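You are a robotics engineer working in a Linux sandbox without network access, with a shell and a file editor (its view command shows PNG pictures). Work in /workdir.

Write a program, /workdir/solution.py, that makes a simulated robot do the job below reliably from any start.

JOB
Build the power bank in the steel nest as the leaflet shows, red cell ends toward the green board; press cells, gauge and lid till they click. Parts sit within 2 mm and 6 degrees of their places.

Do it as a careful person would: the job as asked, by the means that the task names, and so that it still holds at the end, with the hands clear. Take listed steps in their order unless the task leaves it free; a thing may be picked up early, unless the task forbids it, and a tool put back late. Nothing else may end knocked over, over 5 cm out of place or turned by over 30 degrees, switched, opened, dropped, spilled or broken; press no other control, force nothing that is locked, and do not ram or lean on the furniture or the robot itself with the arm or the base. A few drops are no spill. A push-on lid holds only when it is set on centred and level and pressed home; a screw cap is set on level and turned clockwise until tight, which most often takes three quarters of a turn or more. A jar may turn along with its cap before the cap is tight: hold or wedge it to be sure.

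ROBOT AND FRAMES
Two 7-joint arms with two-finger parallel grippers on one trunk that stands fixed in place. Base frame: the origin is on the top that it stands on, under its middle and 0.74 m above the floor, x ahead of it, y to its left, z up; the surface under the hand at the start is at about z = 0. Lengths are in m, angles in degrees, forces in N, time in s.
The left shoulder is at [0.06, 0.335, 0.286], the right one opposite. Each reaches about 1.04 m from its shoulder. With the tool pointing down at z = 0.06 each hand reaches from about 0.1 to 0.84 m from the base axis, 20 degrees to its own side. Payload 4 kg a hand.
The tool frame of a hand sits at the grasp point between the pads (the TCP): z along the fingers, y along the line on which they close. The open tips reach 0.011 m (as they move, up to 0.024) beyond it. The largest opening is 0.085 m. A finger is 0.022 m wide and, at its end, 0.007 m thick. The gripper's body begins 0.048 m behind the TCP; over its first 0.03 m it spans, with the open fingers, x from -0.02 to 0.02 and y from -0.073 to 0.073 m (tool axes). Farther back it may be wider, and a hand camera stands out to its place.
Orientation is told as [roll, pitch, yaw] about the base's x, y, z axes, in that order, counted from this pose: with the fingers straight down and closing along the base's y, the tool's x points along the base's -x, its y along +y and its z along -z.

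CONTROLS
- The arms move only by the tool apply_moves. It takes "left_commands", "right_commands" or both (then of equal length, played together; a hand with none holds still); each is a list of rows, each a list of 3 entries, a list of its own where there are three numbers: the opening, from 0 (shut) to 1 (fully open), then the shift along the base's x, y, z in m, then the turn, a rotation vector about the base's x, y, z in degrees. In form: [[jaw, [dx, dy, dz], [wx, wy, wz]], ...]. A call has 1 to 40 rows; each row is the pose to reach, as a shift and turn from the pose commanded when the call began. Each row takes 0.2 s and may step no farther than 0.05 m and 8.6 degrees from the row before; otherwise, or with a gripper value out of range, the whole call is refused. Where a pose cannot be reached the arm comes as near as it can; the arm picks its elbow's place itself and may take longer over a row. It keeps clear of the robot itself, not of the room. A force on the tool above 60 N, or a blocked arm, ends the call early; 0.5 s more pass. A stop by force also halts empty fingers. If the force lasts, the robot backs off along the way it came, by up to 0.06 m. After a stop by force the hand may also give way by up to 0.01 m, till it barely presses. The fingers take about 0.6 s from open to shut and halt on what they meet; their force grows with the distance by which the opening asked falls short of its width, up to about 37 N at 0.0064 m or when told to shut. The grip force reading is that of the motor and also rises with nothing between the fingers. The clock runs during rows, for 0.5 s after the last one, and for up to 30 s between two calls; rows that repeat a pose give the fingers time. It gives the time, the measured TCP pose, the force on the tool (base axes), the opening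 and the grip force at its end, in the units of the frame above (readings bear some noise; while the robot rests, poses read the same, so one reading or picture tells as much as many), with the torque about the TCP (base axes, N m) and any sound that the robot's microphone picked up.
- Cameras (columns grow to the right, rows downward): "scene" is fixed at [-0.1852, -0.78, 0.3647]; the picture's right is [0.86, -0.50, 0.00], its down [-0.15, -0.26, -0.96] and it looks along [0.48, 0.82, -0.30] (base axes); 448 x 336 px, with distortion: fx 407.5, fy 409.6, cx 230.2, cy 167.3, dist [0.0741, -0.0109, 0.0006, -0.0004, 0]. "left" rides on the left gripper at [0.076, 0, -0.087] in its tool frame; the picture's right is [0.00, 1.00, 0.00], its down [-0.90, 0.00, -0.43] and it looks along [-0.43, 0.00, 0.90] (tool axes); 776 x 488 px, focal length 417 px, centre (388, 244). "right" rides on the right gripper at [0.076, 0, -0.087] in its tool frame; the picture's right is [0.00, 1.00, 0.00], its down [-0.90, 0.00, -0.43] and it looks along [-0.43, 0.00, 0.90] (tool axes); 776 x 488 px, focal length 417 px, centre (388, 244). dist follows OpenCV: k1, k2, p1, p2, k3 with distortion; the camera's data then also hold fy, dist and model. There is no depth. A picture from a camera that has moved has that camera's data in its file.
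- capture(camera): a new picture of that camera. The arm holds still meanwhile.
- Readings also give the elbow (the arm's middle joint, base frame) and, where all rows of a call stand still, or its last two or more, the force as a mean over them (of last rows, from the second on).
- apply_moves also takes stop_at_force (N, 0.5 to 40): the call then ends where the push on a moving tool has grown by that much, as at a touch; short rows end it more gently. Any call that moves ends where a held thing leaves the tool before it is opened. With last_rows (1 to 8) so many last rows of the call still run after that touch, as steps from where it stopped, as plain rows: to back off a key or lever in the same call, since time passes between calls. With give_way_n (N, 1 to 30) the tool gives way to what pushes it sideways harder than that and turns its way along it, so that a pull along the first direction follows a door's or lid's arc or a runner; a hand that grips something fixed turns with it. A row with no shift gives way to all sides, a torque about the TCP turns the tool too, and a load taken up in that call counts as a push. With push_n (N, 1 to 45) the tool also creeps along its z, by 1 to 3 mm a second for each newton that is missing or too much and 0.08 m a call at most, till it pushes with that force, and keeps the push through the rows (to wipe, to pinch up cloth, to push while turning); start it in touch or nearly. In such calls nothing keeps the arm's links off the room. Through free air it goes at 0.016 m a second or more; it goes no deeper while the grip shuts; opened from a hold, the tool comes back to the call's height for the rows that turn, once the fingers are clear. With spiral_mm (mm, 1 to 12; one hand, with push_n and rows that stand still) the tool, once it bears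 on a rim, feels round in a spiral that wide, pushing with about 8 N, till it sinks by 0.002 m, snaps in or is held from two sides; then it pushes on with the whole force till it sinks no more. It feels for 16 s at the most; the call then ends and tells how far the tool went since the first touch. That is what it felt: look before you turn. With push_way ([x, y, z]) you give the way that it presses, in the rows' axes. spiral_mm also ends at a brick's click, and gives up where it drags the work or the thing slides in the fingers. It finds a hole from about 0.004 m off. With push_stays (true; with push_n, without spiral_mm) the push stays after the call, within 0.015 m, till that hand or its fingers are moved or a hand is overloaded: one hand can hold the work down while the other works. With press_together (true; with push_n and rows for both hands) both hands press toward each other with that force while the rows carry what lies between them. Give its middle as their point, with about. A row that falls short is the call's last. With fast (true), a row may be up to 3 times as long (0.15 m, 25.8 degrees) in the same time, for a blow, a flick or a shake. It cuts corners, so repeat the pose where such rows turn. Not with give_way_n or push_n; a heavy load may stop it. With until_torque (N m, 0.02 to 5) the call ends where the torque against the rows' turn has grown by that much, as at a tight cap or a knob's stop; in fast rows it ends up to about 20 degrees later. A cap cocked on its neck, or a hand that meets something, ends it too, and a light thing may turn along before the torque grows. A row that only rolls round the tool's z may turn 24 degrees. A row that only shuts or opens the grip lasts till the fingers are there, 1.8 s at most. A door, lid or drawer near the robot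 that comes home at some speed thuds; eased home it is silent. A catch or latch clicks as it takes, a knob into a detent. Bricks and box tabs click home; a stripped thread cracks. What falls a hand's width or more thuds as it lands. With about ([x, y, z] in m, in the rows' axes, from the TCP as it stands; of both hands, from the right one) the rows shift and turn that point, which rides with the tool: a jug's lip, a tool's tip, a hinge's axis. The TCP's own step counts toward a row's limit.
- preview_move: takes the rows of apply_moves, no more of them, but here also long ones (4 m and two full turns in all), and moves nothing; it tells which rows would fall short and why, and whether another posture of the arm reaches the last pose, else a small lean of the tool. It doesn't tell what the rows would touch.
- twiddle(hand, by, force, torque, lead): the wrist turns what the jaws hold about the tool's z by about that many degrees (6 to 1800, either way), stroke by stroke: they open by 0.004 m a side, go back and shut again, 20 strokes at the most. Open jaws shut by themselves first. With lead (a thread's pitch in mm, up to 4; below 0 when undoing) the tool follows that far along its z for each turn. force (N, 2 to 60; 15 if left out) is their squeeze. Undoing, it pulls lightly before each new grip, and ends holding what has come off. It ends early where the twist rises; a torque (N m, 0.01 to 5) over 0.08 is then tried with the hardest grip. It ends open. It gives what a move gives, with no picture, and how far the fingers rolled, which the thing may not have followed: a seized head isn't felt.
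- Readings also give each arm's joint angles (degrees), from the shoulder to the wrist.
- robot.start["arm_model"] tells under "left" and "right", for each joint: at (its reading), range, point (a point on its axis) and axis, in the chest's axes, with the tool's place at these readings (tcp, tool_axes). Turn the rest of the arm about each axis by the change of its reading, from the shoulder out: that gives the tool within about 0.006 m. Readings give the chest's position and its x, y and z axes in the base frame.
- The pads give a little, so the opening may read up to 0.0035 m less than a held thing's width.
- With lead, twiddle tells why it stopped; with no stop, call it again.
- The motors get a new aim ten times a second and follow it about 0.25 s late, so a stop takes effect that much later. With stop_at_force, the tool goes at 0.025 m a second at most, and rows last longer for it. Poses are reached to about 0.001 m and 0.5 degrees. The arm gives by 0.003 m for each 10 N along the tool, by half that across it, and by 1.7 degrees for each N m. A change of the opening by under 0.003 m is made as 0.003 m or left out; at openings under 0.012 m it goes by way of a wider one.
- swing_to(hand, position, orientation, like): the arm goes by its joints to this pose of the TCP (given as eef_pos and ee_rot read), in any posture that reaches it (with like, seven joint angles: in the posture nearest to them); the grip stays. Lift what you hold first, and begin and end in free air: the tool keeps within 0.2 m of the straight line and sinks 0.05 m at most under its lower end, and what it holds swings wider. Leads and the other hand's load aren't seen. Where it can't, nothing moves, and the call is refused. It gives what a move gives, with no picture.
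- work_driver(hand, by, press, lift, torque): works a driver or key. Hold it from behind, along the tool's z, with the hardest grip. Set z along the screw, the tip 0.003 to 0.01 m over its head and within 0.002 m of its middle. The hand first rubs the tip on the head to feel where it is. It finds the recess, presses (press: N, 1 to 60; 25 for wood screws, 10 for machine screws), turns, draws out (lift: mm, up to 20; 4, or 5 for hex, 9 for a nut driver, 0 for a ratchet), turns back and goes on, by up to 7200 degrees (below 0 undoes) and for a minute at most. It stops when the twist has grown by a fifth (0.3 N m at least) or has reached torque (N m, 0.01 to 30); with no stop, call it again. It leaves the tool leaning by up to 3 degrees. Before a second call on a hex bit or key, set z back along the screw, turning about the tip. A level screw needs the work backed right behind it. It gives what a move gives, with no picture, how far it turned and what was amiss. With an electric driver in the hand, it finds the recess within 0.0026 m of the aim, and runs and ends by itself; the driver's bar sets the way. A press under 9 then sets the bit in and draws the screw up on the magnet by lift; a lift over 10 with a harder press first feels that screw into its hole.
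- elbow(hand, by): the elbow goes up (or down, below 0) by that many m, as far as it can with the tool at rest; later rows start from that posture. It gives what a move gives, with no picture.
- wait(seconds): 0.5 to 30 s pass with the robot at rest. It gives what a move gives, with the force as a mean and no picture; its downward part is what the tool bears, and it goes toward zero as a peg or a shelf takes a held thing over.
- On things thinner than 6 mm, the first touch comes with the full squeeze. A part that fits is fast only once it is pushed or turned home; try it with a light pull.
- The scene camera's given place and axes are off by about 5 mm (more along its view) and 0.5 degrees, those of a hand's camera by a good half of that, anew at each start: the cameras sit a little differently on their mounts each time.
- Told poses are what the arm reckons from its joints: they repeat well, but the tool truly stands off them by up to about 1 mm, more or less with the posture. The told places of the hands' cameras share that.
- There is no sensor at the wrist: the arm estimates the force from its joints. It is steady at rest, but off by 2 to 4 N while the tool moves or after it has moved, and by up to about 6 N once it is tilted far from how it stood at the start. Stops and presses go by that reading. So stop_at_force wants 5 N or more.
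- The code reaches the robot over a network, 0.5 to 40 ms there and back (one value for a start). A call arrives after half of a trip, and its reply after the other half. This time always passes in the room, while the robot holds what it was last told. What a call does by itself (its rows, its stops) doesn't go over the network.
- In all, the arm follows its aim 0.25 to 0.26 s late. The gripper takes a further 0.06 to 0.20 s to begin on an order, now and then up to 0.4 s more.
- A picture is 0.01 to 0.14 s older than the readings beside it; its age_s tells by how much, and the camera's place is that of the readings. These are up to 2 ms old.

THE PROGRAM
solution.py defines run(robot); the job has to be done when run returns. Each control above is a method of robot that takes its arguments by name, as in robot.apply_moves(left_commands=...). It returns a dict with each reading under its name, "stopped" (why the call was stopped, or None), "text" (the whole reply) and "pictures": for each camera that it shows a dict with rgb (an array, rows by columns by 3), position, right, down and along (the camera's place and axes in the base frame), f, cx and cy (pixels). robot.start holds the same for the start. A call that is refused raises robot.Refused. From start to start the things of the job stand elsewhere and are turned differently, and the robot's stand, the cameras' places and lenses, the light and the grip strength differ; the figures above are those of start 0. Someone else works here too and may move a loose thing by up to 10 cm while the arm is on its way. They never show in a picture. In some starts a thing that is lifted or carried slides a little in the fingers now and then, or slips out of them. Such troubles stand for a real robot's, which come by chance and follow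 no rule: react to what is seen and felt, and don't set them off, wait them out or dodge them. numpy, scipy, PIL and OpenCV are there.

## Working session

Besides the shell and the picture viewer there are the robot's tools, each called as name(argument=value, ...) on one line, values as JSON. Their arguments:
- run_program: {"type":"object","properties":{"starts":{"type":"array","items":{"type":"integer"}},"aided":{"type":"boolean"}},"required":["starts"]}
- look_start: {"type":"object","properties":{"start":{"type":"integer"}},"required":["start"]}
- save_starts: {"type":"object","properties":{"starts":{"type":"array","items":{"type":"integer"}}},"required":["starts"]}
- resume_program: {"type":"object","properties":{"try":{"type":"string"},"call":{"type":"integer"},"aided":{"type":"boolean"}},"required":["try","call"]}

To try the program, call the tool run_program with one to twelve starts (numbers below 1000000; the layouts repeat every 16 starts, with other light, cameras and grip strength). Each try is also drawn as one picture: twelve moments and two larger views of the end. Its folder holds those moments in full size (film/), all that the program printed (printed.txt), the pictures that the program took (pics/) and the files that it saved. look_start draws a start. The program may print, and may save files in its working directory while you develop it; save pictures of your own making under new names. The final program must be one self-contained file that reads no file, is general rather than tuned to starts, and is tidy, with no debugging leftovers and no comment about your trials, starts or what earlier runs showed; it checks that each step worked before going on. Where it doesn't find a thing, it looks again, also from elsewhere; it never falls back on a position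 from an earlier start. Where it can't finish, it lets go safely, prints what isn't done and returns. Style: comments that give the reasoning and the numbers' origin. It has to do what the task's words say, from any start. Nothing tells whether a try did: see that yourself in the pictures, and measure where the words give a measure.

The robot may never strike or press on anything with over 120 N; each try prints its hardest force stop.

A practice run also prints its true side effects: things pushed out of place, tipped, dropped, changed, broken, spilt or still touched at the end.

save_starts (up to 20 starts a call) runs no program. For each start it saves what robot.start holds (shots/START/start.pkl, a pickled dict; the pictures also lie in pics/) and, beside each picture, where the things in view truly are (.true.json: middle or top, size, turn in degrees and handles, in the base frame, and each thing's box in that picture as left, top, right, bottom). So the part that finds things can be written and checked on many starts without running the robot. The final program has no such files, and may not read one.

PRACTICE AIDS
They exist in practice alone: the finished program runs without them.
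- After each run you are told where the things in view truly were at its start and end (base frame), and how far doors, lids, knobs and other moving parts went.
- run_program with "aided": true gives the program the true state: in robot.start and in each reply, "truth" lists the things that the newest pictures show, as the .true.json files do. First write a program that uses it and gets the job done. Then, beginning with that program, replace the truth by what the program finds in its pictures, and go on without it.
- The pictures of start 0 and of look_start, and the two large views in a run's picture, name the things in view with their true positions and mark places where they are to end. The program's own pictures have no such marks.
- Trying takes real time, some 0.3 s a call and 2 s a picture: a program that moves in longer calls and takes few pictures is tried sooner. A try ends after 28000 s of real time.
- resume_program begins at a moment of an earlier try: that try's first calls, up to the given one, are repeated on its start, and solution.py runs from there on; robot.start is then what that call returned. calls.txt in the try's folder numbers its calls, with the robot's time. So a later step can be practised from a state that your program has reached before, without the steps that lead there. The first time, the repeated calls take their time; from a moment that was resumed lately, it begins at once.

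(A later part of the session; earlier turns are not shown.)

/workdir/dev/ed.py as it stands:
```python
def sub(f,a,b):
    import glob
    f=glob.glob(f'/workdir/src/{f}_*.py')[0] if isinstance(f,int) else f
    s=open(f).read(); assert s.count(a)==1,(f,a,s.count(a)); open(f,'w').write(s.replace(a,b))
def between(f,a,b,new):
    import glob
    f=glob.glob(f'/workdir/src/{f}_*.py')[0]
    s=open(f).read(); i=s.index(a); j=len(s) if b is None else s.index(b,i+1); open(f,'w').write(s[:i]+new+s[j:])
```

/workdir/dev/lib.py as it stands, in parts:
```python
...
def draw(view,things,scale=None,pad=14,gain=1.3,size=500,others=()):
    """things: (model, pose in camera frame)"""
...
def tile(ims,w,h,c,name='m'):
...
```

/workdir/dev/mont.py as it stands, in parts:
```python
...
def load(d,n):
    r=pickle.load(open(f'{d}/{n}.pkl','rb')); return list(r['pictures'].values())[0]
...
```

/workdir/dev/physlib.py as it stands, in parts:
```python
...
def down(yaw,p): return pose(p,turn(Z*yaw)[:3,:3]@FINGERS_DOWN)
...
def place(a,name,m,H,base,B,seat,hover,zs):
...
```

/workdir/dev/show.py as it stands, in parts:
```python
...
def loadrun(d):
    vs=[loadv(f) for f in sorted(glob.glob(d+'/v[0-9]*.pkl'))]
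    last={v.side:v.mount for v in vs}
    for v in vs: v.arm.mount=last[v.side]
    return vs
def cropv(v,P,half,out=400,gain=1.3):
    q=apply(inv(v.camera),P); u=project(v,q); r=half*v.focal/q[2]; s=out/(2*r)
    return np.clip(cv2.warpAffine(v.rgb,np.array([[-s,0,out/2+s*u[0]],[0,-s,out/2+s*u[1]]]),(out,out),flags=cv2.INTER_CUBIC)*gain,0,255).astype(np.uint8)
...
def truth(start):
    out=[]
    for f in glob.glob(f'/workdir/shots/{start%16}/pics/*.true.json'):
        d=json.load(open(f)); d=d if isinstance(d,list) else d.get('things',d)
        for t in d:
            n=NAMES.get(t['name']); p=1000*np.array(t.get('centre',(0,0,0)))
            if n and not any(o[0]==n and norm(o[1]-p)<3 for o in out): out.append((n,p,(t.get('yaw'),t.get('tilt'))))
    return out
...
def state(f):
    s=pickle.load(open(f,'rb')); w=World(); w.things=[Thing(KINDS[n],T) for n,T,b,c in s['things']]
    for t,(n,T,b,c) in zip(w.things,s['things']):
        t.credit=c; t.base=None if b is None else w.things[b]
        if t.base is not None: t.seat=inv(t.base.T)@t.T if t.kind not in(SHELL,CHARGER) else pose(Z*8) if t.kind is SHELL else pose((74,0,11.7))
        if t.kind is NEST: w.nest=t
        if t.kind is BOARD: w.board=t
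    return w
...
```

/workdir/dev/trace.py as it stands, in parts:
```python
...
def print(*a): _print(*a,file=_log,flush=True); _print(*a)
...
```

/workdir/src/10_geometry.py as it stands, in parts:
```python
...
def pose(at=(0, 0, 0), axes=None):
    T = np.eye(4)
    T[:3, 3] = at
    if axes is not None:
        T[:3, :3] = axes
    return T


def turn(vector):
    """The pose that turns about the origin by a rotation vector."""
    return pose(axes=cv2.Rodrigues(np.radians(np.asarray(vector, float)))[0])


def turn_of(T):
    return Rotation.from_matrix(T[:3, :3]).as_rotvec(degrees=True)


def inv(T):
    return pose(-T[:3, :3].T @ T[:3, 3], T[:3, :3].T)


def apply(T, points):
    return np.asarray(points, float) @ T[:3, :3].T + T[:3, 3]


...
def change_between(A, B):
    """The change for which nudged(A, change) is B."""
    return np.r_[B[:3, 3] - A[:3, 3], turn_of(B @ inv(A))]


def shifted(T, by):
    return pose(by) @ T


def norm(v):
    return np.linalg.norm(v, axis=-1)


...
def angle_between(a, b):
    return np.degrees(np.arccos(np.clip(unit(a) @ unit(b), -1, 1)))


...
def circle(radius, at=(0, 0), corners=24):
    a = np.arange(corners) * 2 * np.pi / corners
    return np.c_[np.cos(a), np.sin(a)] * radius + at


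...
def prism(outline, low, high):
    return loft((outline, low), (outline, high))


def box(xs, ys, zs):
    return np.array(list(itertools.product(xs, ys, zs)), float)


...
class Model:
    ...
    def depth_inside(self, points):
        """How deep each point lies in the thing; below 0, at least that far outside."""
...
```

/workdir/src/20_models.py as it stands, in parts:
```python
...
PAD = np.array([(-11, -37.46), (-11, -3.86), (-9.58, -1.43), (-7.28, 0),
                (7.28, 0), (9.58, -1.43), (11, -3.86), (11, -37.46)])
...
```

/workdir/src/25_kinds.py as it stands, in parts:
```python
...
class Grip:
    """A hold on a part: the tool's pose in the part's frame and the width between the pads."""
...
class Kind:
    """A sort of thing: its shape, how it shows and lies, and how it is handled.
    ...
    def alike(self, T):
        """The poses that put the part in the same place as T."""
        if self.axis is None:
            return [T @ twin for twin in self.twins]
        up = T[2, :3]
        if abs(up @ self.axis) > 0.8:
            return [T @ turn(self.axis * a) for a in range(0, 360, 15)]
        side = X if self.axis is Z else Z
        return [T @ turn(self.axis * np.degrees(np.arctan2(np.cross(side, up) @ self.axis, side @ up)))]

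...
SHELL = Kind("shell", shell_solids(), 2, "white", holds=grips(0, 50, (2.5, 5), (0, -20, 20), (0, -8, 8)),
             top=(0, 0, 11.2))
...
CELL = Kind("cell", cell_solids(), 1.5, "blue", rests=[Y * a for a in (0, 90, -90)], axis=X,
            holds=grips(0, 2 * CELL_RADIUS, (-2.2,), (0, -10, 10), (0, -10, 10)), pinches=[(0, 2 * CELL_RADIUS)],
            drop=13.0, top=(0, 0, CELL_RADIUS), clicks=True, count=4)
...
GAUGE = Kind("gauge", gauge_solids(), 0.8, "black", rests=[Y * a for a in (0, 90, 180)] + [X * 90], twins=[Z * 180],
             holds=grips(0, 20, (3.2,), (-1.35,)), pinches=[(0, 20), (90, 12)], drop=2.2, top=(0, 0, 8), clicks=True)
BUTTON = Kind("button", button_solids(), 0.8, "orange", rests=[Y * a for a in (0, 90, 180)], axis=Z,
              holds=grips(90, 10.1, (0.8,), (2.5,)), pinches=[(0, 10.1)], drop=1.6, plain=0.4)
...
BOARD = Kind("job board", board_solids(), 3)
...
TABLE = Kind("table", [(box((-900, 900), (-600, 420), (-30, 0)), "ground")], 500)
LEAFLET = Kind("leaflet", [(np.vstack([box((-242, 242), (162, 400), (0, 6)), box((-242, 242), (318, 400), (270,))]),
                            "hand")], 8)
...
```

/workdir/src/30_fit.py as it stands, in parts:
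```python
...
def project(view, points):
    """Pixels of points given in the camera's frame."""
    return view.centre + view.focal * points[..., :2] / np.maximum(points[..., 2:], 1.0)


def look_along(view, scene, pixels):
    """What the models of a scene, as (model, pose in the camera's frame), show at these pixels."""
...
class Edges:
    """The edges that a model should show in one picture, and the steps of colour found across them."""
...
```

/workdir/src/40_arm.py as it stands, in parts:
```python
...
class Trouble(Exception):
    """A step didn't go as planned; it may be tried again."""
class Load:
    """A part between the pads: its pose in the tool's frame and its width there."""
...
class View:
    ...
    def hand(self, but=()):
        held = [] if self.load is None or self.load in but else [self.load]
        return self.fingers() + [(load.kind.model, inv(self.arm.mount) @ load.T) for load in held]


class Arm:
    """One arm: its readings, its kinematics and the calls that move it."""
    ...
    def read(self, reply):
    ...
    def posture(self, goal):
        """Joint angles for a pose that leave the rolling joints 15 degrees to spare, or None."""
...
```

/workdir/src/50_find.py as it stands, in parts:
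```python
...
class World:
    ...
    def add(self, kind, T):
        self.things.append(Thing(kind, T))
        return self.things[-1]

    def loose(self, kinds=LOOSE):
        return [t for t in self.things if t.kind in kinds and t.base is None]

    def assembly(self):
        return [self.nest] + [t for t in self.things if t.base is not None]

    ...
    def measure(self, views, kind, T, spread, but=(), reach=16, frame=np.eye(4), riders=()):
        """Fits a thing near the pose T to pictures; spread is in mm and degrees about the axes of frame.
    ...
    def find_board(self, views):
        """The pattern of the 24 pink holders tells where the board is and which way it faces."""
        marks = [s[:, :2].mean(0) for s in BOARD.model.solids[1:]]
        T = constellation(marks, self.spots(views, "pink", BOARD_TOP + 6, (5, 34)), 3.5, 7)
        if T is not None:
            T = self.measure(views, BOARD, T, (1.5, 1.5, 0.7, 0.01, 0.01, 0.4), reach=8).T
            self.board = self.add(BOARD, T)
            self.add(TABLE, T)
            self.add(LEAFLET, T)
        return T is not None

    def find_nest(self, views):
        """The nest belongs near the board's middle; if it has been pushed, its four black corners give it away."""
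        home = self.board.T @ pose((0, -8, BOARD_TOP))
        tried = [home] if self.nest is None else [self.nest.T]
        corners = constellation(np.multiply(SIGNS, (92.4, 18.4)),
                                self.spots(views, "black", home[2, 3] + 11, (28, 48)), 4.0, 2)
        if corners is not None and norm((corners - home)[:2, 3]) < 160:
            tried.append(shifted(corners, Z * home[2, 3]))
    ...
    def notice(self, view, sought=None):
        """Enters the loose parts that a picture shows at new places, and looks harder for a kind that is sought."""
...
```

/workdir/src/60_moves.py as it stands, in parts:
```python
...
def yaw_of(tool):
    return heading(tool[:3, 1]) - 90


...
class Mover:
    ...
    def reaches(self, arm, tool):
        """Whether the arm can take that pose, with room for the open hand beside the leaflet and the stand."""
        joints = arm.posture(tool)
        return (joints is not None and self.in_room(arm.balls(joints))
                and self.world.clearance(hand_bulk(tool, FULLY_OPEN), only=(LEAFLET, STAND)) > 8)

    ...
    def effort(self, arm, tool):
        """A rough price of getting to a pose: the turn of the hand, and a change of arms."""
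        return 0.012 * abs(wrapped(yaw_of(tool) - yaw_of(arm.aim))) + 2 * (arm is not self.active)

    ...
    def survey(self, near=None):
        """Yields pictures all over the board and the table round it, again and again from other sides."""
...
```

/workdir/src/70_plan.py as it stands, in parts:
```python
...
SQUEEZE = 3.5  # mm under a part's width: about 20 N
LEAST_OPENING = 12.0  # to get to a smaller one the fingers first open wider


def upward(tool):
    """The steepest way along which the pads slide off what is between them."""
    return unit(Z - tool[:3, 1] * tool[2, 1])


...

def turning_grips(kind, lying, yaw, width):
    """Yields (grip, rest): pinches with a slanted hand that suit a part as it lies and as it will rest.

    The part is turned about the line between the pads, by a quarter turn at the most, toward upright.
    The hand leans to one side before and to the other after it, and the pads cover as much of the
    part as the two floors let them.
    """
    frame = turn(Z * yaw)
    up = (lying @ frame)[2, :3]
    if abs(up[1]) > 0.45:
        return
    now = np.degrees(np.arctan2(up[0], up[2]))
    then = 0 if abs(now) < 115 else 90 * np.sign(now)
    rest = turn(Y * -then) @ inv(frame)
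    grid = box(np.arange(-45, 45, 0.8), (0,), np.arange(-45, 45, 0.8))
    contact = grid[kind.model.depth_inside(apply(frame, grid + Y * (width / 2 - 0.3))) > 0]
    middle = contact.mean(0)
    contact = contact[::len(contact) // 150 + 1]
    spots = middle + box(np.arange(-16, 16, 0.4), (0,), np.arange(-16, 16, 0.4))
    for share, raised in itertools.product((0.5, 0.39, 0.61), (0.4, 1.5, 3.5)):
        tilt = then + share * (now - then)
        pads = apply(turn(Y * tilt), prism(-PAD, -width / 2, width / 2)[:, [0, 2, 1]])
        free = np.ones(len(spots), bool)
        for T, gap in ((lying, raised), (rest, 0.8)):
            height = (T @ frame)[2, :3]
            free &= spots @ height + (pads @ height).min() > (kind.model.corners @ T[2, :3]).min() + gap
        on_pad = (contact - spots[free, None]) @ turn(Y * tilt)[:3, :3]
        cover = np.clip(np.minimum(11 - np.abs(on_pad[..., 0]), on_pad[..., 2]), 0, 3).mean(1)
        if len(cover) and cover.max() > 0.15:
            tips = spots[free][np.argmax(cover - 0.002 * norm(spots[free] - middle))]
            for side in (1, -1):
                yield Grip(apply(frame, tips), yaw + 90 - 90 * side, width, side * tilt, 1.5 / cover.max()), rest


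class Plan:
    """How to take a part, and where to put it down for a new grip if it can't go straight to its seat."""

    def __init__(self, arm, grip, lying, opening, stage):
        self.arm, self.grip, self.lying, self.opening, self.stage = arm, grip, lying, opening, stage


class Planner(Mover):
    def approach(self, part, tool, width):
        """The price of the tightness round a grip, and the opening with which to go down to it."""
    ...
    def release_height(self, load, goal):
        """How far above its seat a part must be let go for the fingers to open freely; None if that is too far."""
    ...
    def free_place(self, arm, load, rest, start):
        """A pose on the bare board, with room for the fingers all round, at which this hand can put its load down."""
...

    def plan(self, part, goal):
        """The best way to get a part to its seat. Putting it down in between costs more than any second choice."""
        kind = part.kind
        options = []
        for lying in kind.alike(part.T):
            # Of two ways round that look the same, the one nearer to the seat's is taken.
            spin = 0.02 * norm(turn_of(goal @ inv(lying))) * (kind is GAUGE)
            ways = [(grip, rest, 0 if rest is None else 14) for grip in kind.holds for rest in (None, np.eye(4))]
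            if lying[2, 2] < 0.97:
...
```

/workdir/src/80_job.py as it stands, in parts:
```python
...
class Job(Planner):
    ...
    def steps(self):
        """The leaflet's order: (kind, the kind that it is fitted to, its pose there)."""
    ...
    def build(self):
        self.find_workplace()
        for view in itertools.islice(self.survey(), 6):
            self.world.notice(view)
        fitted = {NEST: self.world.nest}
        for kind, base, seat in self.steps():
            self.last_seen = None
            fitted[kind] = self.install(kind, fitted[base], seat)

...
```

```bash
cd /workdir && export OMP_NUM_THREADS=1 && cat > /tmp/a.py <<'E'
exec(open('/workdir/dev/show.py').read())
import json
d=json.load(open('shots/0/pics/000_scene.true.json')); d=d if isinstance(d,list) else d.get('things',d)
for t in d:
    if 'leaflet' in t['name'] or 'board' in t['name'] or 'nest' in t['name']: print(t)
print(open('shots/0/pics/000_scene.json').read()[:900])
E
python3 /tmp/a.py; cat dev/lib.py
```

```text
{'name': 'charger board', 'centre': [0.258, -0.229, 0.02], 'size': [0.031, 0.042, 0.008], 'yaw': 0.0, 'tilt': 0, 'foot_top_z': [0.016, 0.024], 'box': [273, 226, 299, 241]}
{'name': 'power bank leaflet', 'centre': [0.58, -0.037, 0.133], 'size': [0.42, 0.193, 0.265], 'yaw': -89.0, 'tilt': 0, 'foot_top_z': [0.0, 0.265], 'box': [263, 73, 442, 220]}
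{'name': 'assembly nest', 'centre': [0.305, -0.064, 0.015], 'size': [0.22, 0.08, 0.013], 'yaw': -90.0, 'tilt': 0, 'foot_top_z': [0.008, 0.021], 'box': [253, 188, 302, 226]}
{'name': 'battery job board', 'centre': [0.313, -0.064, 0.008], 'size': [0.54, 0.29, 0.016], 'yaw': -90.0, 'tilt': 0, 'foot_top_z': [0.0, 0.016], 'box': [158, 170, 404, 284]}
{"position": [-0.1852, -0.78, 0.3647], "right": [0.8638, -0.5038, 0.0], "down": [-0.1493, -0.256, -0.9551], "along": [0.4812, 0.825, -0.2964], "f": 407.5, "cx": 230.2, "cy": 167.3, "fy": 409.6, "dist": [0.0741, -0.0109, 0.0006, -0.0004, 0], "model": "radial", "age_s": 0.03}
import glob,pickle,sys,json,os
def source(upto=99): return ''.join(open(f).read() for f in sorted(glob.glob('/workdir/src/*.py')) if int(os.path.basename(f)[:2])<=upto)
def draw(view,things,scale=None,pad=14,gain=1.3,size=500,others=()):
    """things: (model, pose in camera frame)"""
    E=[Edges(view,m,T,[o for o in things if o[1] is not T]+list(others),3) for m,T in things]
    px=np.vstack([e.pixels for e in E])
    if not len(px): return None
    lo=np.maximum(px.min(0)-pad,0).astype(int); hi=(px.max(0)+pad).astype(int)
    scale=min(7,size/(hi-lo).max())
    im=cv2.resize(np.clip(view.rgb[lo[1]:hi[1],lo[0]:hi[0]]*gain,0,255).astype(np.uint8),None,fx=scale,fy=scale,interpolation=cv2.INTER_CUBIC)
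    for e,(m,T) in zip(E,things):
        g,f=e.match(e.moved(T),0.8)
        for q,ff in zip((e.pixels-lo+.5)*scale-.5,f): cv2.circle(im,tuple(np.rint(q).astype(int)),1,(0,255,0) if ff>.4 else (255,0,255),-1)
    return im
def tile(ims,w,h,c,name='m'):
    out=[]
    for i in ims:
        if i is None: continue
        s=min(w/i.shape[1],h/i.shape[0],1.5); i=cv2.resize(i,None,fx=s,fy=s,interpolation=cv2.INTER_AREA)[:h,:w]
        o=np.zeros((h,w,3),np.uint8); o[:i.shape[0],:i.shape[1]]=i; out.append(o)
    while len(out)%c: out.append(out[0]*0)
    cv2.imwrite(f'/workdir/pics/{name}.png',np.vstack([np.hstack(out[i:i+c]) for i in range(0,len(out),c)])[...,::-1])
```

View /workdir/runs/016_start8/film.png

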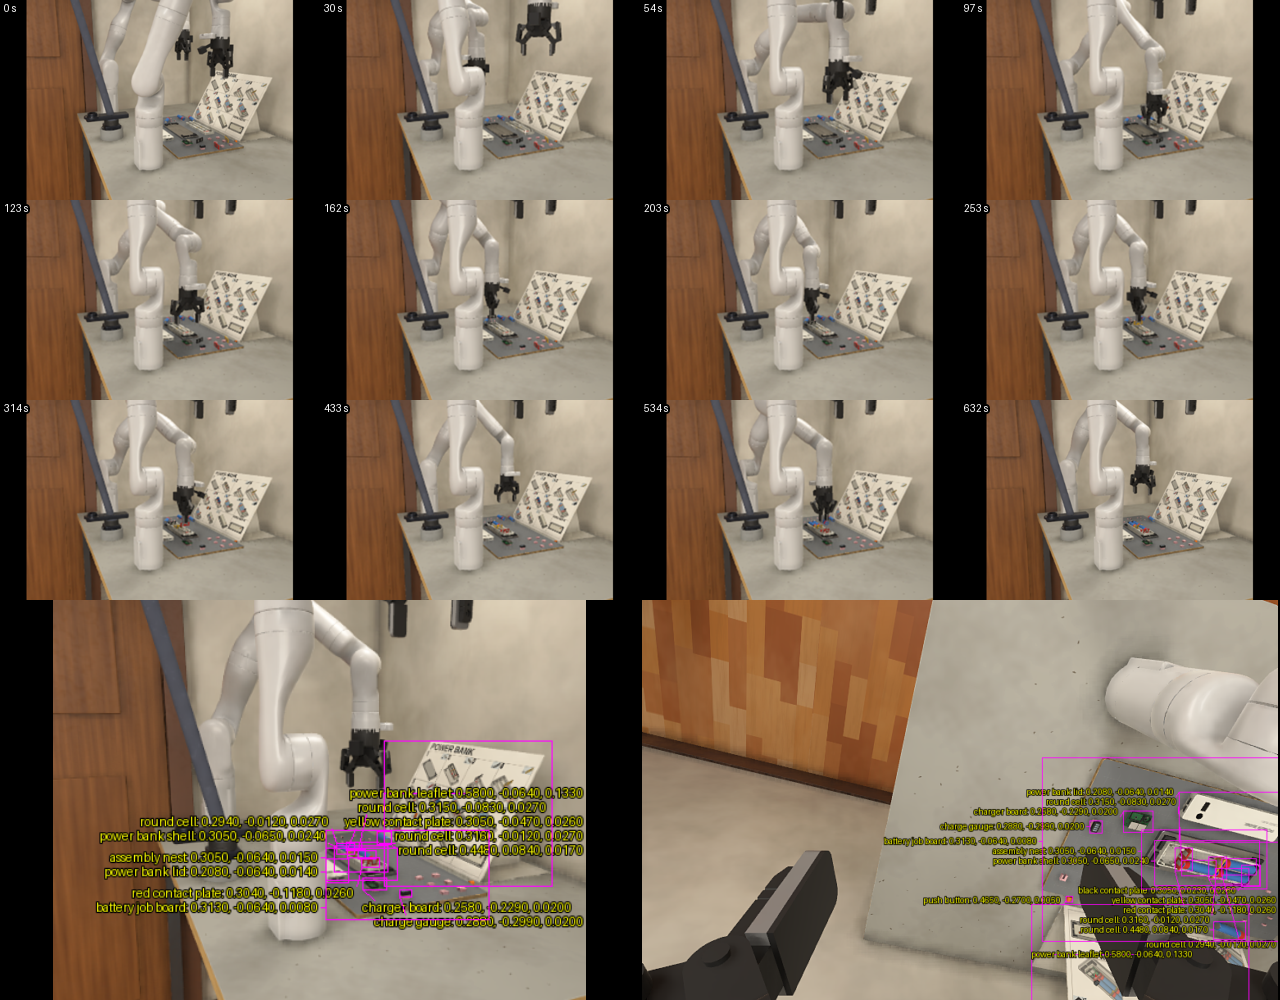

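```bash
cd /workdir && export OMP_NUM_THREADS=1 && cat > /tmp/a.py <<'E'
exec(open('/workdir/dev/show.py').read())
ims=[]
for S in (0,3):
    c=json.load(open(f'shots/{S}/pics/000_scene.json')); im=cv2.imread(f'shots/{S}/pics/000_scene.png')[...,::-1]
    d=json.load(open(f'shots/{S}/pics/000_scene.true.json')); d=d if isinstance(d,list) else d.get('things',d)
    L=[t for t in d if 'leaflet' in t['name']][0]; T=pose(1000*np.array(L['centre'])*[1,1,0])@turn(Z*L['yaw'])
    R=np.array([c['right'],c['down'],c['along']]); K=np.array([[c['f'],0,c['cx']],[0,c['fy'],c['cy']],[0,0,1]])
    im=cv2.resize(im,None,fx=3,fy=3,interpolation=cv2.INTER_CUBIC)
    for y,z,col in [(-96.5,0,(0,255,0)),(96.5,0,(0,255,0))]+[(y,265,(255,0,255)) for y in (0,20,40,60)]:
      for x in (-210,210):
        P=(apply(T,(x,y,z))-1000*np.array(c['position']))@R.T
        u=cv2.projectPoints(P[None],np.zeros(3),np.zeros(3),K,np.array(c['dist']))[0].ravel()
        cv2.circle(im,tuple(np.rint(u*3).astype(int)),3,col,-1)
    ims.append(im[150:750,744:])
tile(ims,600,600,2)
E
python3 /tmp/a.py
```

```text
(no output)
```

View /workdir/pics/m.png

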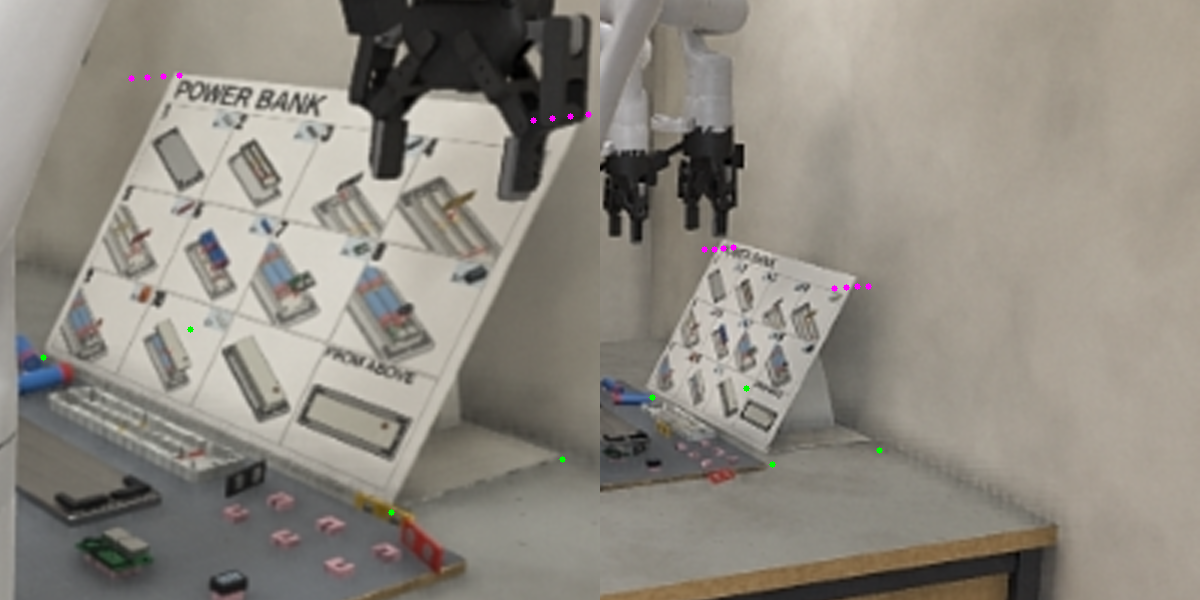

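```bash
cd /workdir && export OMP_NUM_THREADS=1 && cat dev/ed.py && cat > /tmp/e.py <<'E'
exec(open('/workdir/dev/ed.py').read())
sub(25,'''        return [T @ turn(self.axis * np.degrees(np.arctan2(np.cross(side, up) @ self.axis, side @ up)))]''',
'''        level = np.degrees(np.arctan2(np.cross(side, up) @ self.axis, side @ up))
        return [T @ turn(self.axis * (level + a)) for a in (0, -8, 8, -16, 16)]  # more, and a finger meets the floor''')
between(70,'def turning_grips','class Plan:','''def turning_grips(kind, lying, yaw, width):
    """Yields (grip, rest): pinches that suit a part both as it lies and as it will rest when it is put down.

    The part may be turned about the line between the pads, by a quarter turn at the most; then the hand
    leans to one side before and to the other after it. Without a turn, a lean keeps the hand off the
    leaflet. The pads cover as much of the part as the two floors let them.
    """
    frame = turn(Z * yaw)
    up = (lying @ frame)[2, :3]
    if abs(up[1]) > 0.45:
        return
    now = np.degrees(np.arctan2(up[0], up[2]))
    grid = box(np.arange(-45, 45, 0.8), (0,), np.arange(-45, 45, 0.8))
    contact = grid[kind.model.depth_inside(apply(frame, grid + Y * (width / 2 - 0.3))) > 0]
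    middle = contact.mean(0)
    contact = contact[::len(contact) // 100 + 1]
    spots = middle + box(np.arange(-14, 14, 0.4), (0,), np.arange(-14, 14, 0.4))
    for then in (a for a in (0, 90, -90, 180, -180) if abs(now - a) < 115 and abs(a) < abs(now) + 45):
        rest = turn(Y * -then) @ inv(frame)
        leans = (0, -10, 10) if abs(now - then) > 45 else (0, -22, 22)
        for lean, raised in itertools.product(leans, (0.4, 1.5, 3.5)):
            tilt = (now + then) / 2 + lean
            pads = apply(turn(Y * tilt), prism(-PAD, -width / 2, width / 2)[:, [0, 2, 1]])
            free = np.ones(len(spots), bool)
            for T, gap in ((lying, raised), (rest, 0.8)):
                height = (T @ frame)[2, :3]
                free &= spots @ height + (pads @ height).min() > (kind.model.corners @ T[2, :3]).min() + gap
            on_pad = (contact - spots[free, None]) @ turn(Y * tilt)[:3, :3]
            cover = np.clip(np.minimum(11 - np.abs(on_pad[..., 0]), on_pad[..., 2]), 0, 3).mean(1)
            if len(cover) and cover.max() > 0.15:
                tips = spots[free][np.argmax(cover - 0.002 * norm(spots[free] - middle))]
                penalty = 1.5 / cover.max() + 0.02 * abs(lean) + DETOUR * abs(then) / 90
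                for side in (1, -1):
                    yield Grip(apply(frame, tips), yaw + 90 - 90 * side, width, side * tilt, penalty), rest


''')
sub(70,'''LEAST_OPENING = 12.0  # to get to a smaller one the fingers first open wider
''','''LEAST_OPENING = 12.0  # to get to a smaller one the fingers first open wider
DETOUR = 14.0  # the price of putting a part down for a new grip: more than that of any second choice
''')
s=open('/workdir/src/70_plan.py').read()
s=s[:s.index('    def plan(self, part, goal):')]+'''    def ways(self, part, goal, direct):
        """Yields (price, arm, grip, lying, rest) for taking a part straight to its seat, or else to a free place."""
        kind = part.kind
        for lying in kind.alike(part.T):
            # Of two ways round that look the same, the one nearer to the seat's is taken.
            spin = 0.02 * norm(turn_of(goal @ inv(lying))) * (kind is GAUGE)
            found = [(grip, None if direct else np.eye(4)) for grip in kind.holds if lying[2, 2] > 0.8 or not direct]
            if not direct:
                found += [way for pinch in kind.pinches for way in turning_grips(kind, lying, *pinch)]
            for (grip, rest), arm in itertools.product(found, self.arms):
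                tool = lying @ grip.tool
                if tool[2, 2] < -0.45 and abs(tool[2, 1]) < 0.6:
                    price = grip.penalty + spin + 6 * abs(tool[2, 1]) + self.effort(arm, tool)
                    yield price + DETOUR * (not direct), arm, grip, lying, rest

    def plan(self, part, goal):
        """The cheapest way to get a part to its seat, or at least nearer to that."""
        best, least = None, np.inf
        for direct in (True, False):
            options = self.ways(part, goal, direct) if least > DETOUR else []
            for price, arm, grip, lying, rest in sorted(options, key=lambda option: option[0]):
                if price >= least:
                    break
                tool, load = lying @ grip.tool, Load(part.kind, inv(grip.tool), grip.width)
                if not all(self.reaches(arm, shifted(T, upward(T) * 38)) and arm.posture(T) is not None
                           for T in [tool] + direct * [goal @ grip.tool]):
                    continue
                tightness, opening = self.approach(part, tool, grip.width)
                if price + tightness < least:
                    stage = None if direct else self.free_place(arm, load, rest, tool)
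                    if (self.release_height(load, goal) if direct else stage) is not None:
                        best, least = Plan(arm, grip, lying, opening, stage), price + tightness
        if best is None:
            raise Trouble(f"the fingers can't get at the {part.kind.name}")
        return best
'''
open('/workdir/src/70_plan.py','w').write(s)
sub(80,'''        for view in itertools.islice(self.survey(), 6):
            self.world.notice(view)
''','''        views = list(itertools.islice(self.survey(), 6))
        self.world.refit_board(views)
        for view in views:
            self.world.notice(view)
''')
sub(50,'''            T = self.measure(views, BOARD, T, (1.5, 1.5, 0.7, 0.01, 0.01, 0.4), reach=8).T
            self.board = self.add(BOARD, T)
            self.add(TABLE, T)
            self.add(LEAFLET, T)
        return T is not None
''','''            self.board = self.add(BOARD, T)
            self.add(TABLE, T)
            self.add(LEAFLET, T)
            self.refit_board(views)
        return T is not None

    def refit_board(self, views):
        T = self.measure(views, BOARD, self.board.T, (1.5, 1.5, 0.7, 0.01, 0.01, 0.4), reach=8).T
        for thing in self.things:
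            if thing.kind in (BOARD, TABLE, LEAFLET):
                thing.T = T
''')
E
python3 /tmp/e.py && cat > dev/plantest.py <<'E'
exec(open('/workdir/dev/show.py').read())
def job_of(d,f):
    r=types.SimpleNamespace(start=pickle.load(open(d+'/start.pkl','rb')))
    Arm.calibrate=lambda s,v:None
    j=Job(r); j.world=state(f); s=pickle.load(open(f,'rb'))
    for a,(aim,jaw,mount) in zip(j.arms,s['arms']): a.aim,a.jaw,a.mount=aim,jaw,mount
    j.active=j.arms[s['active']]; return j
def say(j,part,goal):
    t=time.time()
    try:
        r=j.plan(part,goal); T=r.lying@r.grip.tool
        print(part.kind.name,apply(inv(j.world.board.T),part.T[:3,3]).round(),r.arm.side,'w',r.grip.width,'pen',round(r.grip.penalty,1),'open',r.opening,'yaw',round(yaw_of(T)),'tilt',round(angle_between(T[:3,2],-Z)),'stage',None if r.stage is None else (r.stage[:3,3].round(),round(angle_between(r.stage[:3,2],Z))),'tight',round(j.approach(part,T,r.grip.width)[0],1),f'{time.time()-t:.1f}s')
    except Trouble as e: print(part.kind.name,apply(inv(j.world.board.T),part.T[:3,3]).round(),e,f'{time.time()-t:.1f}s')
E
cat > /tmp/a.py <<'E'
exec(open('/workdir/dev/plantest.py').read())
for d in ('runs/016_start1','runs/016_start8'):
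    fs=sorted(glob.glob(d+'/state*.pkl'))
    j=job_of(d,fs[-1]); F={t.kind:t for t in j.world.assembly()}
    kind,base,seat=list(j.steps())[7]
    for p in j.world.loose([CELL]): say(j,p,F[base].T@seat)
    for p in j.world.loose([BUTTON]): say(j,p,F[SHELL].T@pose((70,10,20)))
    j=job_of(d,fs[3]); F={t.kind:t for t in j.world.assembly()}
    kind,base,seat=list(j.steps())[3]
    for p in j.world.loose([kind]): say(j,p,F[base].T@seat)
E
python3 /tmp/a.py
```

```text
def sub(f,a,b):
    import glob
    f=glob.glob(f'/workdir/src/{f}_*.py')[0] if isinstance(f,int) else f
    s=open(f).read(); assert s.count(a)==1,(f,a,s.count(a)); open(f,'w').write(s.replace(a,b))
def between(f,a,b,new):
    import glob
    f=glob.glob(f'/workdir/src/{f}_*.py')[0]
    s=open(f).read(); i=s.index(a); j=len(s) if b is None else s.index(b,i+1); open(f,'w').write(s[:i]+new+s[j:])
cell [-180.  120.   15.] left w 18.12 pen 2 open 32.120000000000005 yaw -104 tilt 0 stage None tight 0.0 0.2s
button [ 173. -109.   12.] left w 10.1 pen 0 open 24.1 yaw -50 tilt 8 stage None tight 0.0 0.0s
red plate [276.  54.   3.] the fingers can't get at the red plate 2.1s
cell [-147.  134.   15.] left w 18.12 pen 0 open 32.120000000000005 yaw 81 tilt 8 stage None tight 0.0 0.1s
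cell [-148. -113.   15.] left w 18.12 pen 0 open 32.120000000000005 yaw 25 tilt 0 stage None tight 0.0 0.0s
button [207. 150.   4.] the fingers can't get at the button 1.6s
red plate [243.  33.  16.] left w 3 pen 0 open 12.0 yaw -101 tilt 1 stage None tight 1.2 0.1s
```

```bash
cd /workdir && export OMP_NUM_THREADS=1 && cat > /tmp/a.py <<'E'
exec(open('/workdir/dev/plantest.py').read())
d='runs/016_start8'; fs=sorted(glob.glob(d+'/state*.pkl')); w=state(fs[-1]); p=w.loose([BUTTON])[0]
print(inv(w.board.T)@p.T); print([t for t in truth(8) if t[0]=='button'],[t for t in truth(14) if t[0]=='button'])
ims=[]
for v in loadrun(d):
    q=apply(inv(v.camera),p.T[:3,3]); u=project(v,q)
    if q[2]>0 and 30<u[0]<740 and 30<u[1]<460 and not np.isfinite(look_along(v,v.hand(),u[None])[0][0]): ims.append((q[2],cropv(v,p.T[:3,3],35,300)))
ims.sort(key=lambda a:a[0]); print([round(a[0]) for a in ims]); tile([a[1] for a in ims[:4]],300,300,4)
E
python3 /tmp/a.py; sed -n '/def button_solids/,/^def /p' src/20_models.py; grep -n "BUTTON_HALF" src/20_models.py | head -2
```

```text
[[ -0.04  -1.    -0.   206.9 ]
 [ -0.06  -0.     1.   149.83]
 [ -1.     0.04  -0.06   3.7 ]
 [  0.     0.     0.     1.  ]]
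[('button', array([ 465., -270.,    5.]), (90.0, 90))] [('button', array([ 152., -243.,    5.]), (-90.0, 90))]
[170, 173, 173, 187, 210, 233, 289, 326, 333]
def button_solids():
    h = BUTTON_HALF_HEIGHT
    return [(loft((circle(5.05), -h), (circle(5.05), h - 1), (circle(4.05), h)), "orange")]


def plate_solids(colour):
19:BUTTON_HALF_HEIGHT = 6.0
82:    h = BUTTON_HALF_HEIGHT
```

View /workdir/pics/m.png

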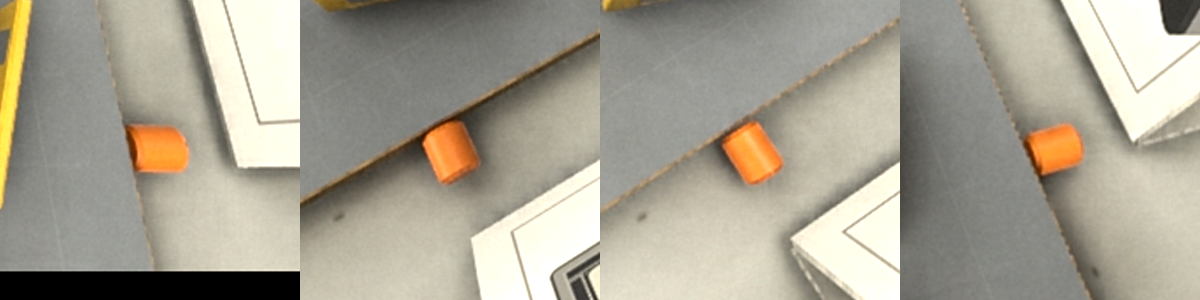

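```bash
cd /workdir && cat src/30_fit.py; sed -n 1,30p src/20_models.py
```

```text
# ------------------------------------------------------- fitting a model to pictures

def project(view, points):
    """Pixels of points given in the camera's frame."""
    return view.centre + view.focal * points[..., :2] / np.maximum(points[..., 2:], 1.0)


def look_along(view, scene, pixels):
    """What the models of a scene, as (model, pose in the camera's frame), show at these pixels."""
    rays = np.c_[(pixels - view.centre) / view.focal, np.ones(len(pixels))]
    depth = np.full(len(rays), np.inf)
    colour = np.tile(np.array(COLOURS["ground"], float), (len(rays), 1))
    normal = np.zeros((len(rays), 3))
    for model, T in scene:
        d, face = model.cast(inv(T)[:3, 3], rays @ T[:3, :3])
        nearer = d < depth
        depth[nearer] = d[nearer]
        colour[nearer] = model.colours[model.owner[face[nearer]]]
        normal[nearer] = model.planes[face[nearer], :3] @ T[:3, :3].T
    return depth, colour, normal


class Edges:
    """The edges that a model should show in one picture, and the steps of colour found across them."""

    GRAIN = 0.5  # px between readings across an edge

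    def __init__(self, view, model, T, others, reach):
        """T and the poses of the others, which may hide it, are in the camera's frame; reach is in px."""
        self.view, self.reach = view, reach
        points = apply(T, model.points)
        facing = np.einsum("nkj,nj->nk", model.faces @ T[:3, :3].T, points) < 0
        sharp = np.einsum("nj,nj->n", model.faces[:, 0], model.faces[:, 1]) < 0.85
        pixels = project(view, points)
        along = project(view, points + 0.1 * model.tangents @ T[:3, :3].T) - pixels
        length = norm(along) * 10 * model.spans
        across = unit(along[:, ::-1] * [1, -1])
        within = ((pixels > 3) & (pixels < np.array(view.rgb.shape[1::-1]) - 4)).all(1) & (points[:, 2] > 20)
        index = np.flatnonzero(within & (length > 0.3) & np.where(sharp, facing.any(1), facing.sum(1) == 1))

        # Rays just beside an edge tell whether it shows and which colours meet there; rays farther
        # out tell whether those colours are wide enough to be seen.
        probes = pixels[index] + np.array([-0.05, 0.05, -1.4, 1.4])[:, None, None] * across[index]
        depth, colour, normal = [a.reshape(4, len(index), *a.shape[1:]) for a in
                                 look_along(view, [(model, T)] + others, probes.reshape(-1, 2))]
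        shows = np.abs(depth[:2].min(0) - points[index, 2]) < np.where(sharp[index], 0.5, 3.0)
        shows &= (colour[:2] == colour[2:]).all((0, 2)) & (colour[:2].min((0, 2)) > 0)
        expected = np.log(np.maximum(colour[1], 1) / np.maximum(colour[0], 1))
        hue = expected - expected.mean(1, keepdims=True)
        by_hue = norm(hue) > 0.3
        by_light = ~by_hue & (np.abs(expected.mean(1)) > 0.4)
        crease = ~by_hue & ~by_light & (np.einsum("nj,nj->n", normal[0], normal[1]) < 0.8)
        crease &= (np.einsum("knj,knj->kn", normal[:2], normal[2:]) > 0.9 * norm(normal[:2])).all(0)
        keep = shows & (by_hue | by_light | crease)
        index, hue, by_hue, crease, expected = index[keep], hue[keep], by_hue[keep], crease[keep], expected[keep]
        self.index, self.points, self.pixels, self.across = index, model.points[index], pixels[index], across[index]
        self.crease = crease
        # Between two faces of one colour the light decides whether there is a step at all.
        self.weight = np.minimum(length[index], 6) * np.where(crease, 0.25, 1.0)
        self.offsets = np.arange(-reach - 2, reach + 2.01, self.GRAIN)
        self.quality = self.place = np.zeros((len(index), len(self.offsets)))
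        if len(index):
            self._find_steps(np.where(by_hue[:, None], hue, expected.mean(1, keepdims=True)), by_hue)

    def _find_steps(self, expected, by_hue):
        """Rates each step along the normals. Shading leaves hue alone, so hue is preferred to brightness."""
        line = self.pixels[:, None] + self.offsets[:, None] * self.across[:, None]
        along = self.across[:, None, ::-1] * [1, -1]
        profile = sum(cv2.remap(self.view.rgb, (line + s * along).astype(np.float32), None, cv2.INTER_LINEAR,
                                borderMode=cv2.BORDER_REPLICATE) for s in (-1, 0, 1)) / 3
        expected = np.where(self.crease[:, None], 0.25, expected)
        way = unit(expected)[:, None]
        slope = (gaussian_filter1d(profile, 1.4, axis=1, order=1, mode="nearest") * way).sum(2)
        logs = np.log(gaussian_filter1d(profile, 1.0, axis=1, mode="nearest") + 6)
        step = np.zeros_like(logs)
        step[:, 3:-3] = logs[:, 6:] - logs[:, :-6]
        size = (step * way).sum(2)
        slope[self.crease], size[self.crease] = np.abs(slope[self.crease]), np.abs(size[self.crease])
        stray = norm(step - step.mean(2, keepdims=True)) * ~by_hue[:, None]
        quality = np.clip((size - stray - 0.06) / (0.35 * norm(expected))[:, None], 0, 1)
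        before, after = np.roll(slope, 1, 1), np.roll(slope, -1, 1)
        peak = (slope > before) & (slope >= after) & (slope > 0.45 * maximum_filter1d(slope, 9, axis=1))
        self.quality = quality * peak
        bend = np.minimum(before - 2 * slope + after, -1e-6)
        self.place = self.offsets + self.GRAIN * np.clip(0.5 * (before - after) / bend, -0.5, 0.5)

    def moved(self, T):
        """How far each edge point goes along its normal when the model takes the pose T."""
        return ((project(self.view, apply(T, self.points)) - self.pixels) * self.across).sum(1)

    def match(self, moved, width):
        """The best step for each point: the distance to it and how well it fits."""
        gap = self.place - moved[:, None]
        fit = self.quality * np.exp(-0.5 * (gap / width) ** 2)
        best = (np.arange(len(fit)), fit.argmax(1))
        return gap[best], fit[best]

    def scores(self, moved, width):
        """The summed fit for many trial poses at once; moved has a row for each."""
        spread = np.exp(-0.5 * ((self.offsets[:, None] - self.offsets) / width) ** 2)
        table = np.pad(np.minimum(self.quality @ spread, 1) * self.weight[:, None], ((0, 0), (1, 1)))
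        column = np.clip(np.rint((moved - self.offsets[0]) / self.GRAIN).astype(int) + 1, 0, table.shape[1] - 1)
        return table[np.arange(len(table)), column].sum(1)


class Fit:
    """Fits the unknowns x so that models' edges fall on the steps in pictures.

    layout(x) lists (view, model, pose in the camera's frame, others there that may hide it).
    spread is each unknown's standard deviation round 0. The result holds x, its uncertainty,
    the share of the expected edges that were found and their length in px.
    """

    EDGE_NOISE = 1.6  # px; that large because the errors of neighbouring edge points go together

    def __init__(self, layout, spread, reaches=(10, 4, 3), search=0):
        self.layout, self.spread = layout, np.asarray(spread, float)
        self.x = np.zeros(len(spread))
        for number, reach in enumerate(reaches):
            self.edges = [Edges(*entry, reach) for entry in layout(self.x)]
            if search and number == 0:
                self._search(search, max(1.0, reach / 8))
            start = max(1.5, reach / 6) if search and number == 0 else reach / 2
            for width in np.geomspace(start, 0.8, 4):
                self._step(width)
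        fits = [e.match(m, 0.8)[1] for e, m in zip(self.edges, self._moved(self.x))]
        self.found = np.array([f @ e.weight for f, e in zip(fits, self.edges)])
        self.wanted = np.array([e.weight.sum() for e in self.edges])
        self.length = self.found.sum()
        self.share = self.length / (self.wanted.sum() + 10)
        # For comparing poses: by its share alone, a pose that shows few edges would win too easily.
        self.score = self.length - 0.25 * (self.wanted.sum() - self.length)

    def _moved(self, x):
        return [e.moved(entry[2]) for e, entry in zip(self.edges, self.layout(x))]

    def _slopes(self):
        here = self._moved(self.x)
        there = [self._moved(self.x + 0.01 * d) for d in np.eye(len(self.x))]
        return here, [np.stack([(t[k] - h) / 0.01 for t in there], 1) for k, h in enumerate(here)]

    def _search(self, trials, width):
        """Tries poses all over the spread, since descent alone ends at the nearest step of any kind."""
        here, slopes = self._slopes()
        chance = np.random.default_rng(0)
        best = np.zeros((1, len(self.x)))
        for scale in (1.0, 0.4, 0.15):
            tried = np.vstack([best, best[chance.integers(len(best), size=trials)]
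                               + chance.normal(size=(trials, len(self.x))) * self.spread * scale])
            score = sum(e.scores(h + tried @ s.T, width) for e, h, s in zip(self.edges, here, slopes))
            score = score * np.exp(-0.01 * ((tried / self.spread) ** 2).sum(1))
            best = tried[np.argsort(-score)[:8]]
        self.x = self.x + best[0]

    def _step(self, width):
        here, slopes = self._slopes()
        change = np.zeros(len(self.x))
        for _ in range(2):
            matrix, pull = np.diag(self.spread ** -2), -(self.x + change) / self.spread ** 2
            for edges, h, slope in zip(self.edges, here, slopes):
                gap, fit = edges.match(h + slope @ change, width)
                weighted = slope.T * (fit * edges.weight / self.EDGE_NOISE ** 2)
                matrix, pull = matrix + weighted @ slope, pull + weighted @ gap
            change += np.linalg.solve(matrix, pull)
        self.x = self.x + change
        self.doubt = np.sqrt(np.diag(np.linalg.inv(matrix)))


# -------------------------------------------------------------------- models
# All sizes were measured by fitting these shapes to close pictures from several sides; they are
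# good to about 0.1 mm. The long axis of the shell is x, with +x at the charger board's end.

# Typical RGB values; only their ratios matter. "hand" hides things without having edges to match.
COLOURS = dict(ground=(100, 100, 98), steel=(125, 120, 112), white=(190, 188, 176), black=(35, 35, 35),
               red=(165, 40, 35), yellow=(185, 145, 28), orange=(210, 105, 30), blue=(42, 95, 165),
               green=(35, 95, 45), pink=(190, 130, 135), metal=(170, 166, 156), bar=(150, 172, 188),
               tin=(100, 100, 100), slate=(60, 62, 64), pad=(85, 85, 85), hand=(0, 0, 0))

SLOTS = dict(black=-87.95, yellow=-17.58, red=52.78)  # x of the plates' slots, in the leaflet's order
LANE = 11.0  # y of the cells' axes
FLOOR, RIM = 2.0, 11.5  # heights in the shell
BOARD_TOP = 8.0
CELL_RADIUS = 9.06
PLATE_HALF_HEIGHT = 8.45
BUTTON_HALF_HEIGHT = 6.0
RING_AT, SOCKET_AT = (-7.5, 12.33), (-7.5, -6.95)  # on the charger board
SIGNS = list(itertools.product((-1, 1), repeat=2))


def paint(outline, z):
    return prism(outline, z - 0.003, z + 0.003)


def chamfered(xs, ys, low, high, by):
    return np.vstack([box(xs, ys, (low, high - by)), box((xs[0] + by, xs[1] - by), (ys[0] + by, ys[1] - by), (high,))])
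```

```bash
cd /workdir && export OMP_NUM_THREADS=1 && ls -d runs/*; cat > /tmp/a.py <<'E'
exec(open('/workdir/dev/plantest.py').read())
def leaflet_truth(S):
    for f in glob.glob(f'/workdir/shots/{S%16}/pics/*.true.json'):
        d=json.load(open(f)); d=d if isinstance(d,list) else d.get('things',d)
        for t in d:
            if 'leaflet' in t['name']: return pose(1000*np.array(t['centre'])*[1,1,0])@turn(Z*t['yaw'])
SHEET=Kind('sheet',[(apply(pose((0,0,4.5))@turn(X*60),box((-210,210),(0,300),(-4,0))),'white')],6)
ims=[]
for d,S in (('runs/016_start1',1),('runs/016_start8',8),('runs/014_start2',2)):
    w=state(sorted(glob.glob(d+'/state*.pkl'))[0]); vs=loadrun(d)[:8]
    t0=time.time(); B=w.board.T; w.refit_board(vs[1:7]); print('board',change_between(B,w.board.T)); B=w.board.T
    f=w.measure(vs[1:7],SHEET,B@pose((0,171,0)),(15,4,0.3,0.01,0.01,0.8),reach=50,frame=B)
    print(d,f.share,f.length,f.x,f.doubt,'true',change_between(f.T,leaflet_truth(S)@pose((0,-96.5,0))),time.time()-t0)
    for v in vs[1:7]:
        T=inv(v.camera)@f.T
        e=Edges(v,SHEET.model,T,v.hand(),3)
        if len(e.pixels)>30: ims.append(draw(v,[(SHEET.model,T)],others=v.hand(),size=600,gain=1))
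tile(ims[:9],420,250,3)
E
python3 /tmp/a.py
```

```text
runs/002_start1
runs/003_start2
runs/004_start2
runs/005_start2
runs/006_start2
runs/007_start2
runs/008_start2
runs/009_start2
runs/010_start2
runs/011_start22
runs/012_start1
runs/012_start6
runs/012_start8
runs/013_start2
runs/014_start2
runs/015_start2
runs/016_start1
runs/016_start8
board [-0.18  0.16  0.34  0.01 -0.   -0.08]
runs/016_start1 0.9509995653952784 1740.5911875410973 [18.35 -4.69  1.31 -0.    0.   -0.85] [0.06 0.09 0.11 0.01 0.01 0.02] true [-0.17 -0.32 -1.28 -0.02  0.   -0.18] 0.4388313293457031
board [-1.01 -0.41  0.36  0.01  0.    0.01]
runs/016_start8 0.9278238746051851 1592.7036898436827 [ 0.36 -1.13  1.57 -0.    0.01 -0.03] [0.08 0.1  0.13 0.01 0.01 0.02] true [ 0.82  0.23 -1.56 -0.01  0.    0.04] 0.4158773422241211
board [-0.13 -0.3   0.3  -0.02  0.01 -0.07]
runs/014_start2 0.6143816730685138 961.7687767738149 [-1.72 -1.96  2.33 -0.   -0.   -0.02] [0.13 0.08 0.11 0.01 0.01 0.03] true [ 1.05 -0.23 -3.21  0.02 -0.01 -0.05] 0.4770958423614502
```

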